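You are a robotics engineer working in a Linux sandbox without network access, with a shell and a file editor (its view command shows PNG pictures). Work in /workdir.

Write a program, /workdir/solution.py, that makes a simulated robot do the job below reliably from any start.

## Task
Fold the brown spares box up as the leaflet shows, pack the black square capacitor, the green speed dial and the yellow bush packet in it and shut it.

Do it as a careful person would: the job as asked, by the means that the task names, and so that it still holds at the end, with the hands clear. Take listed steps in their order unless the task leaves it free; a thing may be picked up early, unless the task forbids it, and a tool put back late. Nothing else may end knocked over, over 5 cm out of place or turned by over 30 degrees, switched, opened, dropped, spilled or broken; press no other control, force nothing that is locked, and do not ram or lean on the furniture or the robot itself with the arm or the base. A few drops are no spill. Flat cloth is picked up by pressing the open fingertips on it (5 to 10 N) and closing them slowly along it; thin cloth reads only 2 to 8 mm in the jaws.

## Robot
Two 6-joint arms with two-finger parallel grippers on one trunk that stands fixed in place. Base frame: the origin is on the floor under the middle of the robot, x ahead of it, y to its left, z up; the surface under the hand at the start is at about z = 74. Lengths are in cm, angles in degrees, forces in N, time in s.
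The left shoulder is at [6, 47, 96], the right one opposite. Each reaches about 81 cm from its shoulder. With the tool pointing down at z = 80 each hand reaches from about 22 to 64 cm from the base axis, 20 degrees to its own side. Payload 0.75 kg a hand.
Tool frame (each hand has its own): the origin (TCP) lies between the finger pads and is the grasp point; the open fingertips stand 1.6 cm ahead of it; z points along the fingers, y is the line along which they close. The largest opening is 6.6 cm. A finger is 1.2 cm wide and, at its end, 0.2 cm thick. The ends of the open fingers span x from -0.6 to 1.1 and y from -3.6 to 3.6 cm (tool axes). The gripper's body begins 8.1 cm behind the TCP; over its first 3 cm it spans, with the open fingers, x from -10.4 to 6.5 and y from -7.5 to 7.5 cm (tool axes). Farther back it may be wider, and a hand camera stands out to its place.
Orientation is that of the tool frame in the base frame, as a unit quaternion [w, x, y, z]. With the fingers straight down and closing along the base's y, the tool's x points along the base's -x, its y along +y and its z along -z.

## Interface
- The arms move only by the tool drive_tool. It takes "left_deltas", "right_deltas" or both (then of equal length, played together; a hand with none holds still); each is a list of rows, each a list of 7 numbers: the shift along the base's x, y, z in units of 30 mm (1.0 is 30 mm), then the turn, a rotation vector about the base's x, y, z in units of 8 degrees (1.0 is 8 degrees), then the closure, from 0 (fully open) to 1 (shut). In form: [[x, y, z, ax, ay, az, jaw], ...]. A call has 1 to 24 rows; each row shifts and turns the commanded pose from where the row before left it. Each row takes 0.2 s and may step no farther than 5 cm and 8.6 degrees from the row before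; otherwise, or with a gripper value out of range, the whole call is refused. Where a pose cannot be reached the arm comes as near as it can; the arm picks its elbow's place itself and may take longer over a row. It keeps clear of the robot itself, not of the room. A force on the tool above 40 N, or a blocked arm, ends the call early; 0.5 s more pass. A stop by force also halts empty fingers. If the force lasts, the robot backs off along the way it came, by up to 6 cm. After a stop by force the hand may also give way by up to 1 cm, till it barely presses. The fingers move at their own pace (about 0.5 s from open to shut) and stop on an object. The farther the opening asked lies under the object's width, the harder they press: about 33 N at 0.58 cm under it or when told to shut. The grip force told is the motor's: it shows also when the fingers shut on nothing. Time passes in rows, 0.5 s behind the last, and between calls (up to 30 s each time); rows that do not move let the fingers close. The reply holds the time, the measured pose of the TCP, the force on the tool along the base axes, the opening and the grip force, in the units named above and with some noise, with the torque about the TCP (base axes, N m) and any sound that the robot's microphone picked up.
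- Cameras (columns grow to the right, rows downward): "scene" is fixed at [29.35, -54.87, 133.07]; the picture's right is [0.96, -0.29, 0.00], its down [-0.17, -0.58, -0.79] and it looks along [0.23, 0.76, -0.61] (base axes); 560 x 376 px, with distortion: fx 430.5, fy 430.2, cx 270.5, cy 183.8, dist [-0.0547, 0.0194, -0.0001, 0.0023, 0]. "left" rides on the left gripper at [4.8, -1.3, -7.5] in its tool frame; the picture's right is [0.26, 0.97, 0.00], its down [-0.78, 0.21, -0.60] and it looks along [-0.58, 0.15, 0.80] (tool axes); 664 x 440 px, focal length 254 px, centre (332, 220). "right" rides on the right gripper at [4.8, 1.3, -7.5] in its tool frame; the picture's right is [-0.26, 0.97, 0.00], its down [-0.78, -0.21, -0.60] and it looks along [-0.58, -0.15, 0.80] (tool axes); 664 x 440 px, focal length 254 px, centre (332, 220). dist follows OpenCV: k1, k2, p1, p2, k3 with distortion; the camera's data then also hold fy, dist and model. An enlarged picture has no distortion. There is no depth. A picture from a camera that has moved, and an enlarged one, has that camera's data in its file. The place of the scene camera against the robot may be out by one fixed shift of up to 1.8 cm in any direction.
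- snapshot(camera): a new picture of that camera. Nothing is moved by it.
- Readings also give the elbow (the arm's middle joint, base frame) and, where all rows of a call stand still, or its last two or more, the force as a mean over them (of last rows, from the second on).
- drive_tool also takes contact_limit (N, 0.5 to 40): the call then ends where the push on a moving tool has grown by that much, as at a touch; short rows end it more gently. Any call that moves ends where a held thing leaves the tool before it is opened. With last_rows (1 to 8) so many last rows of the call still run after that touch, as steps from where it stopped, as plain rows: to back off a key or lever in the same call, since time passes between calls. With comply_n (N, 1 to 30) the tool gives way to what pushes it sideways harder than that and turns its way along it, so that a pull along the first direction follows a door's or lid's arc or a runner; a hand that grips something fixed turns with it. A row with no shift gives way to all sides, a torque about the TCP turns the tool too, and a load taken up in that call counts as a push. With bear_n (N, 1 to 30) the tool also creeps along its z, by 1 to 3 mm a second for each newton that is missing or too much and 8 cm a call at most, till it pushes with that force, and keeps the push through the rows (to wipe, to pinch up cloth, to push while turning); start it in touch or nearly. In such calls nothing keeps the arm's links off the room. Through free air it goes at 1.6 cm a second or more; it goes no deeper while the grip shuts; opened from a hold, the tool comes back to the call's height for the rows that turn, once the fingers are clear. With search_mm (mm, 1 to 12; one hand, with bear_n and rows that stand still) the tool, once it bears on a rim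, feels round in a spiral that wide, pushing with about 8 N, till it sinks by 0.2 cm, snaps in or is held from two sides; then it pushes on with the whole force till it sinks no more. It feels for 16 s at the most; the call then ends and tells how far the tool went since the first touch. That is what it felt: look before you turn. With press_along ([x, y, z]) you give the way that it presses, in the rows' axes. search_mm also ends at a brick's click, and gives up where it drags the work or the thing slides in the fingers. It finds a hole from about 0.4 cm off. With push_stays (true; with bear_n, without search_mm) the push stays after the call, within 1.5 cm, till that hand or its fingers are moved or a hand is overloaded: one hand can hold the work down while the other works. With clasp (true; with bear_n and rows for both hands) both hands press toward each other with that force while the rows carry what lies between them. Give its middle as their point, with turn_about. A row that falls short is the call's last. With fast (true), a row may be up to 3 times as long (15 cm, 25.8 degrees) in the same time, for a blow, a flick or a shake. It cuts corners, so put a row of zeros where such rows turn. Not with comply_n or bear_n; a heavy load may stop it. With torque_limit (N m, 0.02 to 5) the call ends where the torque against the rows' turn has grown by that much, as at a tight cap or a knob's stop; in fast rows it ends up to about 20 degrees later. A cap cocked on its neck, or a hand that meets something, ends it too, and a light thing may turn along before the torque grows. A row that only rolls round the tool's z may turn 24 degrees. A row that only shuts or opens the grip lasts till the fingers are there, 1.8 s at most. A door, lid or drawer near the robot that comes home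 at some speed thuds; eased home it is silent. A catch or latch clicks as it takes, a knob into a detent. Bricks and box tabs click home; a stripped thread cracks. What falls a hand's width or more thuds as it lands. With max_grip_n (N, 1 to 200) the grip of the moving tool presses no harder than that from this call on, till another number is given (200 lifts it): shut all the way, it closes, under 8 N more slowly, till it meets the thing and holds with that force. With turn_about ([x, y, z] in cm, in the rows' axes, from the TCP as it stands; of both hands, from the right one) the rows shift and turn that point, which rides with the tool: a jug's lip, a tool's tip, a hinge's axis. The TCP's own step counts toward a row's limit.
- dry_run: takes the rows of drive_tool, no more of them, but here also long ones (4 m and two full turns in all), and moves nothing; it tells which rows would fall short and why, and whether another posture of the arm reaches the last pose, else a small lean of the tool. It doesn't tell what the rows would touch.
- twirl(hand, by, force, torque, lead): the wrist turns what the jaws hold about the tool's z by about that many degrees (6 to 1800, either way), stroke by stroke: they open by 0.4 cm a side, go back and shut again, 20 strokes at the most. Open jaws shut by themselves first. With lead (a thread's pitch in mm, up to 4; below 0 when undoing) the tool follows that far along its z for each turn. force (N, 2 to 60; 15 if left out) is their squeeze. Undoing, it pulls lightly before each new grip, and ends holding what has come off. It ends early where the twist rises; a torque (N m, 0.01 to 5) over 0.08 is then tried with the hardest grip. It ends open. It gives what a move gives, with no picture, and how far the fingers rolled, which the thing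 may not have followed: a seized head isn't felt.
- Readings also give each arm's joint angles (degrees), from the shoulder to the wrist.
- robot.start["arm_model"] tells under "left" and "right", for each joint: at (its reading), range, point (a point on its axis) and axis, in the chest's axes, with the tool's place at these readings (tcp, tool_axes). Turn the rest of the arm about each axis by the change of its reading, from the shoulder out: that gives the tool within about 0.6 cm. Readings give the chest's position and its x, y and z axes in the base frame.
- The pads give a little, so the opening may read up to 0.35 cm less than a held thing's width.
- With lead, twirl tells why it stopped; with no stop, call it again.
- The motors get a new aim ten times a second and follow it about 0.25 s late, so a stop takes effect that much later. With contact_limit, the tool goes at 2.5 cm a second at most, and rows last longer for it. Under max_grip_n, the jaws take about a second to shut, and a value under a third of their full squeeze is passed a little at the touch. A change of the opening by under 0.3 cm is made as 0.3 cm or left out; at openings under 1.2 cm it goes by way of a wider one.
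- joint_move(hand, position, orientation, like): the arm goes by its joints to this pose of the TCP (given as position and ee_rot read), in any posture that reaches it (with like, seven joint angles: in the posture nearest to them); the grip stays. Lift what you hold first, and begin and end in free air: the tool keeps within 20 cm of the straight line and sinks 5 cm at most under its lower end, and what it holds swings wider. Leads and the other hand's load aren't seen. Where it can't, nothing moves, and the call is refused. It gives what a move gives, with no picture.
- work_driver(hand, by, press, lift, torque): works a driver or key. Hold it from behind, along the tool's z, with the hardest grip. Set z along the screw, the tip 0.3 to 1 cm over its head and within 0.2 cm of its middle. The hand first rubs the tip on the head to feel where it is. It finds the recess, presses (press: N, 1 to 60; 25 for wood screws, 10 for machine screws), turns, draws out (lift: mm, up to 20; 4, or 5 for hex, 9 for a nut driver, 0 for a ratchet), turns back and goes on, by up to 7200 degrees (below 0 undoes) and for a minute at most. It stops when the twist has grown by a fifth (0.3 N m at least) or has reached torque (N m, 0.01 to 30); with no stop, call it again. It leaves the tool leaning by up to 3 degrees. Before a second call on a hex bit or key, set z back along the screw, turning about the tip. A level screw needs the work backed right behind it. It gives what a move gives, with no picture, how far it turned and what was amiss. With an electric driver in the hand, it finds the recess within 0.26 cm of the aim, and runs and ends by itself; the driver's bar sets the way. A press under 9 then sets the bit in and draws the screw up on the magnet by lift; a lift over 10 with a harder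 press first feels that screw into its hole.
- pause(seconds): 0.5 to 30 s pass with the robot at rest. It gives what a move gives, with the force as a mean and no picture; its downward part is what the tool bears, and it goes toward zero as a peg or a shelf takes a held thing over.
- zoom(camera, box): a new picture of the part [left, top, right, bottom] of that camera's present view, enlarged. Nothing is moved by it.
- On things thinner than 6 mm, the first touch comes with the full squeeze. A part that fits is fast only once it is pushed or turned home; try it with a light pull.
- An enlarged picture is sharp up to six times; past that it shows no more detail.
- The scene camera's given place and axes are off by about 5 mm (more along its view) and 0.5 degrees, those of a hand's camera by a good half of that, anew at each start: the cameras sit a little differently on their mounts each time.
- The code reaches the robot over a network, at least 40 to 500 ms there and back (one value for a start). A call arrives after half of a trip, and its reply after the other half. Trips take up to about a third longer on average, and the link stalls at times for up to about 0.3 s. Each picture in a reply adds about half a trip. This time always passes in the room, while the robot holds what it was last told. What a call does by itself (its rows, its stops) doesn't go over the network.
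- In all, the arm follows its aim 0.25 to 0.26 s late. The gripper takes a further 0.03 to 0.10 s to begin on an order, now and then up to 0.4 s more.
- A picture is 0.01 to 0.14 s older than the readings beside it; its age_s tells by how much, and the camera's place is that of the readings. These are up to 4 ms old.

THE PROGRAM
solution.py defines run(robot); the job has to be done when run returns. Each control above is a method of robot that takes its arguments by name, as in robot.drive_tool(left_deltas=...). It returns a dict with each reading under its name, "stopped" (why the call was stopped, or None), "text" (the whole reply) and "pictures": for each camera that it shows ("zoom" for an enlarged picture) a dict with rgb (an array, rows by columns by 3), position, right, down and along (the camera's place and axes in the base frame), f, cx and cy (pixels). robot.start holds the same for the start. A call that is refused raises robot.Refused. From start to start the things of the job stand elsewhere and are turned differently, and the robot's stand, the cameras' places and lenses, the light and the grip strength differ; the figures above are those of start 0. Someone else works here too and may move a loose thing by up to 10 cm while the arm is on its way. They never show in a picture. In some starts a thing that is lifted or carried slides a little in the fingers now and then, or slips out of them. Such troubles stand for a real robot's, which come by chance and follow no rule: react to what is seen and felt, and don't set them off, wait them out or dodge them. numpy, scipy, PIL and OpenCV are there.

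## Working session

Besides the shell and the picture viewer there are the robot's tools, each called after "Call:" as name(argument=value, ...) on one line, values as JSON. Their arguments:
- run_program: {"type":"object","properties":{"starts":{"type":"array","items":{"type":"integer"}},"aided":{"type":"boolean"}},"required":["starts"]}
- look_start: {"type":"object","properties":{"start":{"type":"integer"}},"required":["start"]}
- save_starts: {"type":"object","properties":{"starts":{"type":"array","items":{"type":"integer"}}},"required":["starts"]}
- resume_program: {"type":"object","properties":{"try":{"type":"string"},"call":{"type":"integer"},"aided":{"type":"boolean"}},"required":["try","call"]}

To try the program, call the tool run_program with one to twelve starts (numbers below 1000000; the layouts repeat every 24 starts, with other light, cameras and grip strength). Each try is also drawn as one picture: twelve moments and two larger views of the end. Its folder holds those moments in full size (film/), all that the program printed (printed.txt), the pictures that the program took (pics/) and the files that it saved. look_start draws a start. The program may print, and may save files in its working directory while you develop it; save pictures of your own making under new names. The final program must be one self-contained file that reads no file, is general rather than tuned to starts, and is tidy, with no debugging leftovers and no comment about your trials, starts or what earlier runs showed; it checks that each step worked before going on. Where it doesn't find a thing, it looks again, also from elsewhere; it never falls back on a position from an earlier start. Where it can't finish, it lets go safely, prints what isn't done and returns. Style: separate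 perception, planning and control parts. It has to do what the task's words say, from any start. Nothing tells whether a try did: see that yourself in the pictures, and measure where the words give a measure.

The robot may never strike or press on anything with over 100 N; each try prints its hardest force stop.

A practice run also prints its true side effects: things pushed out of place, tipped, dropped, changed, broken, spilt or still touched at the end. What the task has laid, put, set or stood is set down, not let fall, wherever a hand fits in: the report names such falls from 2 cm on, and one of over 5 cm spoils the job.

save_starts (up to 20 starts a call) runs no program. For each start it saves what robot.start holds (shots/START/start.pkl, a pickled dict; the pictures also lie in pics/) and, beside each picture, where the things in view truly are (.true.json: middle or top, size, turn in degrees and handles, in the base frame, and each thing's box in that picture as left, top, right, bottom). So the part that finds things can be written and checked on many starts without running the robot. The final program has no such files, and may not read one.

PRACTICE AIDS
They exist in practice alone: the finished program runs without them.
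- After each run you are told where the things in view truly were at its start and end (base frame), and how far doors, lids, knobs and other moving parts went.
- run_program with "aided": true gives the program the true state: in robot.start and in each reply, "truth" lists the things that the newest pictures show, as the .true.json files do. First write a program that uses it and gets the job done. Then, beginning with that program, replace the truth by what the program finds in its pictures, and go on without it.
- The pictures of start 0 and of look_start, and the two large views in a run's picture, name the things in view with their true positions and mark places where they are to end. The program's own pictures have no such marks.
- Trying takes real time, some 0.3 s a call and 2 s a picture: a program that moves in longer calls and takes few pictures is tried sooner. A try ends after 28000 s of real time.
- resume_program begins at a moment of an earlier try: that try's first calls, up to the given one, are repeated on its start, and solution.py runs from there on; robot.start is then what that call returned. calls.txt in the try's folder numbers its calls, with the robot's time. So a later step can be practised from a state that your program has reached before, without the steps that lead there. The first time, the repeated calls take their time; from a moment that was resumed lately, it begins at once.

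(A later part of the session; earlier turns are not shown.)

```bash
cd /workdir; ls; ls dev; wc -l dev/geom.py dev/plan.py dev/see.py dev/ctl.py dev/job.py dev/dbg.py; cat solution.py
```

```text
dev
pics
runs
shots
solution.py
start0
C
L
M
R.pkl
S
__pycache__
a.png
all0.png
all1.png
b.png
cal.pkl
chk.py
ctl.py
ctl_083.py
ctl_old.py
dbg.py
dbg_old.py
e.py
e1.py
e10.py
e11.py
e12.py
e13.py
e14.py
e15.py
e2.py
e3.py
e4.py
e5.py
e6.py
e7.py
e8.py
e9.py
ed.py
geo.py
geom.py
job.py
job_081.py
job_083.py
job_old.py
kin.py
lay.py
lib0.py
lib1.py
lib2.py
lib3.py
m.png
mont.py
o1.txt
o2.txt
opt.py
plan.py
plan_083.py
plan_old.py
s1.py
s10.py
s11.py
s12.py
s13.py
s14.py
s15.py
s16.py
s17.py
s18.py
s19.py
s2.py
s3.py
s4.py
s5.py
s6.py
s7.py
s8.py
s9.py
see.py
see_083.py
t.py
t2.py
t3.py
t4.py
t5.py
t6.py
vis0.py
   262 dev/geom.py
   485 dev/plan.py
   488 dev/see.py
   241 dev/ctl.py
   520 dev/job.py
   113 dev/dbg.py
  2109 total
import sys; sys.path.insert(0,'/workdir/dev')
from dbg import *
def run(robot):
    DJob(robot).go()
```

Call:
run_program(starts=[24,25,26,31], aided=true)

```text
start 24: the program ran to its end; ended at 2069 s after 1238 calls; force stops 0; side effects: none; picture: runs/084_start24/film.png
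truly, at the start (base frame, cm): brown spares box middle [37.1, 3.4, 74.1], turned -4.0 degrees; black square capacitor middle [58.7, 20.3, 74.9], turned 47.0 degrees; brown spares box inside top [37.1, 3.6, 74.3], turned -4.0 degrees; green speed dial middle [56.0, 27.1, 74.9], turned 176.0 degrees; yellow bush packet middle [59.9, 10.9, 74.9], turned 162.0 degrees; brown spares box lid flap middle [39.0, 34.3, 74.1], turned to 0.0 degrees (shut 90.0, open 0.0); brown spares box right lid wing middle [48.2, 24.2, 74.1], turned to 0.0 degrees (shut 90.0, open 0.0); brown spares box lid middle [38.4, 24.5, 74.1], turned to 0.0 degrees (shut 90.0, open 0.0); brown spares box left front ear middle [25.7, -6.6, 74.1], turned to -0.0 degrees (shut 90.0, open 0.0); brown spares box left side middle [26.3, 4.1, 74.1], turned to -0.0 degrees (shut 90.0, open 0.0); brown spares box front wall middle [36.4, -7.4, 74.1], turned to -0.0 degrees (shut 90.0, open 0.0); brown spares box wall top middle [36.2, -10.4, 74.1], turned to -0.0 degrees (shut 90.0, open 0.0); long spacer middle [36.8, 56.5, 78.6], turned 90.0 degrees; brown spares box inner wall middle [36.1, -13.3, 74.1], turned to 0.0 degrees (shut 90.0, open 0.0); brown spares box left lid wing middle [28.7, 25.4, 74.1], turned to 0.0 degrees (shut 90.0, open 0.0); brown spares box left back ear middle [27.0, 14.8, 74.1], turned to 0.0 degrees (shut 90.0, open 0.0)
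truly, at the end (base frame, cm): brown spares box middle [38.8, -11.6, 74.1], turned 4.0 degrees; black square capacitor middle [36.5, -14.5, 75.2], turned -99.0 degrees; brown spares box inside top [38.8, -11.4, 74.3], turned 4.0 degrees; green speed dial middle [40.8, -11.3, 75.2], turned 111.0 degrees; yellow bush packet middle [32.8, -14.7, 75.2], turned 95.0 degrees; brown spares box lid flap middle [38.6, -8.1, 91.1], turned to 68.0 degrees (shut 90.0, open 0.0); brown spares box lid middle [38.2, -2.6, 84.4], turned to 76.9 degrees (shut 90.0, open 0.0); brown spares box left lid wing middle [30.9, -5.1, 83.8], turned to 96.8 degrees (shut 90.0, open 0.0); brown spares box right lid wing middle [45.8, -4.1, 83.8], turned to 97.6 degrees (shut 90.0, open 0.0); brown spares box wall top middle [39.4, -19.4, 79.5], turned to 74.0 degrees (shut 90.0, open 0.0); brown spares box left front ear middle [34.1, -19.7, 76.9], turned to 89.9 degrees (shut 90.0, open 0.0); brown spares box left back ear middle [33.0, -4.9, 76.9], turned to 106.0 degrees (shut 90.0, open 0.0); brown spares box back wall middle [38.2, -1.4, 75.8], turned to 38.5 degrees (shut 90.0, open 0.0); brown spares box right back ear middle [43.8, -4.2, 76.9], turned to 104.9 degrees (shut 90.0, open 0.0); brown spares box inner wall middle [39.3, -19.0, 77.0], turned to 104.9 degrees (shut 90.0, open 0.0); brown spares box front wall middle [39.4, -19.7, 76.8], turned to 89.7 degrees (shut 90.0, open 0.0)
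truly, parts that move: brown spares box lid flap turns from 90 (shut) to 0 (open) degrees: 0 at the start, 0 to 132.9 on the way, 68 at the end; brown spares box right lid wing turns from 90 (shut) to 0 (open) degrees: 0 at the start, 0 to 172 on the way, 97.6 at the end; brown spares box lid turns from 90 (shut) to 0 (open) degrees: 0 at the start, -0.7 to 126.3 on the way, 76.9 at the end; brown spares box left front ear turns from 90 (shut) to 0 (open) degrees: -0 at the start, -40.5 to 150.2 on the way, 89.9 at the end; brown spares box left side turns from 90 (shut) to 0 (open) degrees: -0 at the start, -0 to 149.8 on the way, 88.3 at the end; brown spares box front wall turns from 90 (shut) to 0 (open) degrees: -0 at the start, -0 to 90.5 on the way, 89.7 at the end; brown spares box wall top turns from 90 (shut) to 0 (open) degrees: -0 at the start, -1.6 to 80.5 on the way, 74 at the end; brown spares box inner wall turns from 90 (shut) to 0 (open) degrees: 0 at the start, 0 to 131.6 on the way, 104.9 at the end

start 25: the program ran to its end; ended at 1325 s after 878 calls; force stops 0; side effects: none; picture: runs/084_start25/film.png
truly, at the start (base frame, cm): brown spares box middle [38.6, 16.5, 74.1], turned 21.0 degrees; black square capacitor middle [60.5, 15.8, 74.9], turned -176.0 degrees; brown spares box inside top [38.5, 16.6, 74.3], turned 21.0 degrees; green speed dial middle [60.6, 6.0, 74.9], turned -134.0 degrees; yellow bush packet middle [58.4, -7.5, 74.9], turned 177.0 degrees; brown spares box right back ear middle [44.7, 30.4, 74.1], turned to 0.0 degrees (shut 90.0, open 0.0); brown spares box back wall middle [34.6, 26.5, 74.1], turned to -0.0 degrees (shut 90.0, open 0.0); brown spares box right side middle [48.6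, 20.4, 74.1], turned to -0.0 degrees (shut 90.0, open 0.0); brown spares box right lid wing middle [39.8, 40.0, 74.1], turned to 0.0 degrees (shut 90.0, open 0.0); brown spares box lid middle [30.8, 36.1, 74.1], turned to 0.0 degrees (shut 90.0, open 0.0); brown spares box left back ear middle [24.6, 22.5, 74.1], turned to 0.0 degrees (shut 90.0, open 0.0); brown spares box right front ear middle [52.6, 10.4, 74.1], turned to -0.0 degrees (shut 90.0, open 0.0); brown spares box left lid wing middle [21.6, 32.9, 74.1], turned to 0.0 degrees (shut 90.0, open 0.0); brown spares box lid flap middle [27.2, 45.3, 74.1], turned to 0.0 degrees (shut 90.0, open 0.0); long spacer middle [36.8, 56.5, 78.6], turned 90.0 degrees; brown spares box left side middle [28.5, 12.5, 74.1], turned to -0.0 degrees (shut 90.0, open 0.0)
truly, at the end (base frame, cm): brown spares box inside top [41.6, -3.1, 74.3], turned 5.0 degrees; brown spares box wall top middle [42.3, -11.1, 79.5], turned to 76.8 degrees (shut 90.0, open 0.0); brown spares box lid middle [41.5, -2.6, 79.1], turned to 94.7 degrees (shut 90.0, open 0.0); brown spares box left lid wing middle [34.0, -3.5, 77.1], turned to 93.1 degrees (shut 90.0, open 0.0); brown spares box left side middle [33.6, -4.0, 76.8], turned to 91.4 degrees (shut 90.0, open 0.0); brown spares box inner wall middle [42.3, -10.7, 77.0], turned to 102.2 degrees (shut 90.0, open 0.0); brown spares box front wall middle [42.4, -11.4, 76.8], turned to 89.6 degrees (shut 90.0, open 0.0); brown spares box back wall middle [40.8, 5.0, 76.8], turned to 87.8 degrees (shut 90.0, open 0.0); brown spares box lid flap middle [42.3, -10.2, 76.6], turned to 85.1 degrees (shut 90.0, open 0.0); brown spares box right side middle [49.7, -2.5, 76.8], turned to 89.7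 degrees (shut 90.0, open 0.0); small folded blue t-shirt middle [40.0, -32.0, 77.1], turned -89.0 degrees; small folded grey t-shirt middle [40.3, -31.6, 75.0], turned -91.0 degrees; leaflet middle [77.2, 12.8, 87.3], turned -92.0 degrees
truly, parts that move: brown spares box right back ear turns from 90 (shut) to 0 (open) degrees: 0 at the start, -32.8 to 151.1 on the way, 90 at the end; brown spares box back wall turns from 90 (shut) to 0 (open) degrees: -0 at the start, -1 to 90.5 on the way, 87.8 at the end; brown spares box right side turns from 90 (shut) to 0 (open) degrees: -0 at the start, -0 to 148 on the way, 89.7 at the end; brown spares box right lid wing turns from 90 (shut) to 0 (open) degrees: 0 at the start, 0 to 172 on the way, 94.9 at the end; brown spares box lid turns from 90 (shut) to 0 (open) degrees: 0 at the start, -0.4 to 94.7 on the way, 94.7 at the end; brown spares box left back ear turns from 90 (shut) to 0 (open) degrees: 0 at the start, -50.2 to 151.7 on the way, 89.5 at the end; brown spares box right front ear turns from 90 (shut) to 0 (open) degrees: -0 at the start, -32.9 to 141.1 on the way, 89.6 at the end; brown spares box left lid wing turns from 90 (shut) to 0 (open) degrees: 0 at the start, 0 to 170.6 on the way, 93.1 at the end

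start 26: the program ran to its end; ended at 1754 s after 990 calls; force stops 0; side effects: none; picture: runs/084_start26/film.png
truly, at the start (base frame, cm): brown spares box middle [35.8, 4.2, 74.1], turned 31.0 degrees; black square capacitor middle [56.5, 31.6, 74.9], turned 74.0 degrees; brown spares box inside top [35.7, 4.3, 74.3], turned 31.0 degrees; green speed dial middle [58.4, -0.5, 74.9], turned -169.0 degrees; yellow bush packet middle [54.0, 12.6, 74.9], turned -157.0 degrees; brown spares box left front ear middle [31.9, -10.6, 74.1], turned to -0.0 degrees (shut 90.0, open 0.0); brown spares box front wall middle [41.3, -5.2, 74.1], turned to -0.0 degrees (shut 90.0, open 0.0); brown spares box wall top middle [42.8, -7.7, 74.1], turned to -0.0 degrees (shut 90.0, open 0.0); brown spares box left side middle [26.4, -1.3, 74.1], turned to -0.0 degrees (shut 90.0, open 0.0); brown spares box inner wall middle [44.3, -10.3, 74.1], turned to 0.0 degrees (shut 90.0, open 0.0); brown spares box right lid wing middle [33.2, 27.6, 74.1], turned to 0.0 degrees (shut 90.0, open 0.0); brown spares box right front ear middle [50.5, 0.4, 74.1], turned to -0.0 degrees (shut 90.0, open 0.0); brown spares box right back ear middle [39.6, 18.9, 74.1], turned to 0.0 degrees (shut 90.0, open 0.0); brown spares box right side middle [45.1, 9.7, 74.1], turned to -0.0 degrees (shut 90.0, open 0.0); brown spares box left back ear middle [21.0, 7.9, 74.1], turned to 0.0 degrees (shut 90.0, open 0.0); brown spares box back wall middle [30.3, 13.5, 74.1], turned to -0.0 degrees (shut 90.0, open 0.0)
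truly, at the end (base frame, cm): brown spares box inside top [40.2, -5.4, 74.3], turned 4.0 degrees; brown spares box wall top middle [40.8, -13.4, 79.5], turned to 76.4 degrees (shut 90.0, open 0.0); brown spares box lid middle [40.2, -4.9, 79.1], turned to 94.6 degrees (shut 90.0, open 0.0); brown spares box left lid wing middle [32.7, -5.7, 77.1], turned to 95.6 degrees (shut 90.0, open 0.0); brown spares box left side middle [32.1, -6.2, 76.8], turned to 91.4 degrees (shut 90.0, open 0.0); brown spares box back wall middle [39.6, 2.6, 76.8], turned to 87.8 degrees (shut 90.0, open 0.0); brown spares box inner wall middle [40.7, -13.1, 77.0], turned to 102.6 degrees (shut 90.0, open 0.0); brown spares box front wall middle [40.8, -13.8, 76.8], turned to 89.6 degrees (shut 90.0, open 0.0); brown spares box lid flap middle [40.7, -12.6, 76.6], turned to 85.2 degrees (shut 90.0, open 0.0); brown spares box right side middle [48.3, -5.0, 76.8], turned to 89.7 degrees (shut 90.0, open 0.0); small folded blue t-shirt middle [40.0, -32.0, 77.1], turned -89.0 degrees; small folded grey t-shirt middle [40.3, -31.6, 75.0], turned -91.0 degrees; leaflet middle [74.5, 16.5, 87.3], turned -92.0 degrees
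truly, parts that move: brown spares box left front ear turns from 90 (shut) to 0 (open) degrees: -0 at the start, -52.8 to 151 on the way, 89.6 at the end; brown spares box front wall turns from 90 (shut) to 0 (open) degrees: -0 at the start, -0 to 90.5 on the way, 89.6 at the end; brown spares box wall top turns from 90 (shut) to 0 (open) degrees: -0 at the start, -1.8 to 80.4 on the way, 76.4 at the end; brown spares box left side turns from 90 (shut) to 0 (open) degrees: -0 at the start, -0 to 153.1 on the way, 91.4 at the end; brown spares box inner wall turns from 90 (shut) to 0 (open) degrees: 0 at the start, 0 to 132.7 on the way, 102.6 at the end; brown spares box right lid wing turns from 90 (shut) to 0 (open) degrees: 0 at the start, 0 to 172 on the way, 95.9 at the end; brown spares box right front ear turns from 90 (shut) to 0 (open) degrees: -0 at the start, -24.8 to 150.5 on the way, 89.6 at the end; brown spares box right back ear turns from 90 (shut) to 0 (open) degrees: 0 at the start, -24.8 to 148.4 on the way, 89.5 at the end

start 31: the program ran to its end; ended at 1737 s after 1000 calls; force stops 0; side effects: none; picture: runs/084_start31/film.png
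truly, at the start (base frame, cm): brown spares box middle [39.9, 8.8, 74.1], turned 38.0 degrees; black square capacitor middle [59.2, 18.9, 74.9], turned 4.0 degrees; brown spares box inside top [39.8, 8.9, 74.3], turned 38.0 degrees; green speed dial middle [61.7, -8.3, 74.9], turned 129.0 degrees; yellow bush packet middle [50.8, 27.4, 74.9], turned -132.0 degrees; brown spares box left front ear middle [38.2, -6.3, 74.1], turned to -0.0 degrees (shut 90.0, open 0.0); brown spares box left side middle [31.5, 2.1, 74.1], turned to -0.0 degrees (shut 90.0, open 0.0); brown spares box right back ear middle [41.7, 23.9, 74.1], turned to 0.0 degrees (shut 90.0, open 0.0); brown spares box front wall middle [46.7, 0.3, 74.1], turned to -0.0 degrees (shut 90.0, open 0.0); brown spares box wall top middle [48.5, -2.0, 74.1], turned to -0.0 degrees (shut 90.0, open 0.0); brown spares box right lid wing middle [34.2, 31.7, 74.1], turned to 0.0 degrees (shut 90.0, open 0.0); brown spares box back wall middle [33.2, 17.3, 74.1], turned to -0.0 degrees (shut 90.0, open 0.0); brown spares box inner wall middle [50.4, -4.3, 74.1], turned to -0.0 degrees (shut 90.0, open 0.0); brown spares box lid middle [26.8, 25.3, 74.1], turned to -0.0 degrees (shut 90.0, open 0.0); brown spares box right side middle [48.4, 15.5, 74.1], turned to -0.0 degrees (shut 90.0, open 0.0); brown spares box left back ear middle [24.8, 10.5, 74.1], turned to 0.0 degrees (shut 90.0, open 0.0)
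truly, at the end (base frame, cm): brown spares box inside top [41.6, -3.9, 74.3], turned 2.0 degrees; brown spares box wall top middle [41.8, -11.9, 79.5], turned to 74.6 degrees (shut 90.0, open 0.0); brown spares box lid middle [41.6, -3.4, 79.1], turned to 94.3 degrees (shut 90.0, open 0.0); brown spares box inner wall middle [41.8, -11.5, 77.0], turned to 104.4 degrees (shut 90.0, open 0.0); brown spares box left lid wing middle [34.1, -3.8, 77.1], turned to 94.8 degrees (shut 90.0, open 0.0); brown spares box front wall middle [41.8, -12.2, 76.8], turned to 89.7 degrees (shut 90.0, open 0.0); brown spares box left side middle [33.5, -4.3, 76.8], turned to 91.4 degrees (shut 90.0, open 0.0); brown spares box lid flap middle [41.8, -11.1, 76.6], turned to 85.6 degrees (shut 90.0, open 0.0); brown spares box back wall middle [41.4, 4.2, 76.8], turned to 88.1 degrees (shut 90.0, open 0.0); brown spares box right side middle [49.8, -3.8, 76.8], turned to 89.6 degrees (shut 90.0, open 0.0); small folded blue t-shirt middle [40.0, -32.0, 77.1], turned -89.0 degrees; small folded grey t-shirt middle [40.3, -31.6, 75.0], turned -91.0 degrees; leaflet middle [74.8, 18.6, 87.3], turned -92.0 degrees
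truly, parts that move: brown spares box left front ear turns from 90 (shut) to 0 (open) degrees: -0 at the start, -37.4 to 149.9 on the way, 89.6 at the end; brown spares box left side turns from 90 (shut) to 0 (open) degrees: -0 at the start, -0 to 149 on the way, 91.4 at the end; brown spares box right back ear turns from 90 (shut) to 0 (open) degrees: 0 at the start, -28.2 to 151 on the way, 89.5 at the end; brown spares box front wall turns from 90 (shut) to 0 (open) degrees: -0 at the start, -0 to 90.5 on the way, 89.7 at the end; brown spares box wall top turns from 90 (shut) to 0 (open) degrees: -0 at the start, -2.3 to 80.1 on the way, 74.6 at the end; brown spares box right lid wing turns from 90 (shut) to 0 (open) degrees: 0 at the start, 0 to 172 on the way, 96.1 at the end; brown spares box back wall turns from 90 (shut) to 0 (open) degrees: -0 at the start, -1.4 to 90.5 on the way, 88.1 at the end; brown spares box inner wall turns from 90 (shut) to 0 (open) degrees: -0 at the start, -0 to 138.6 on the way, 104.4 at the end
```

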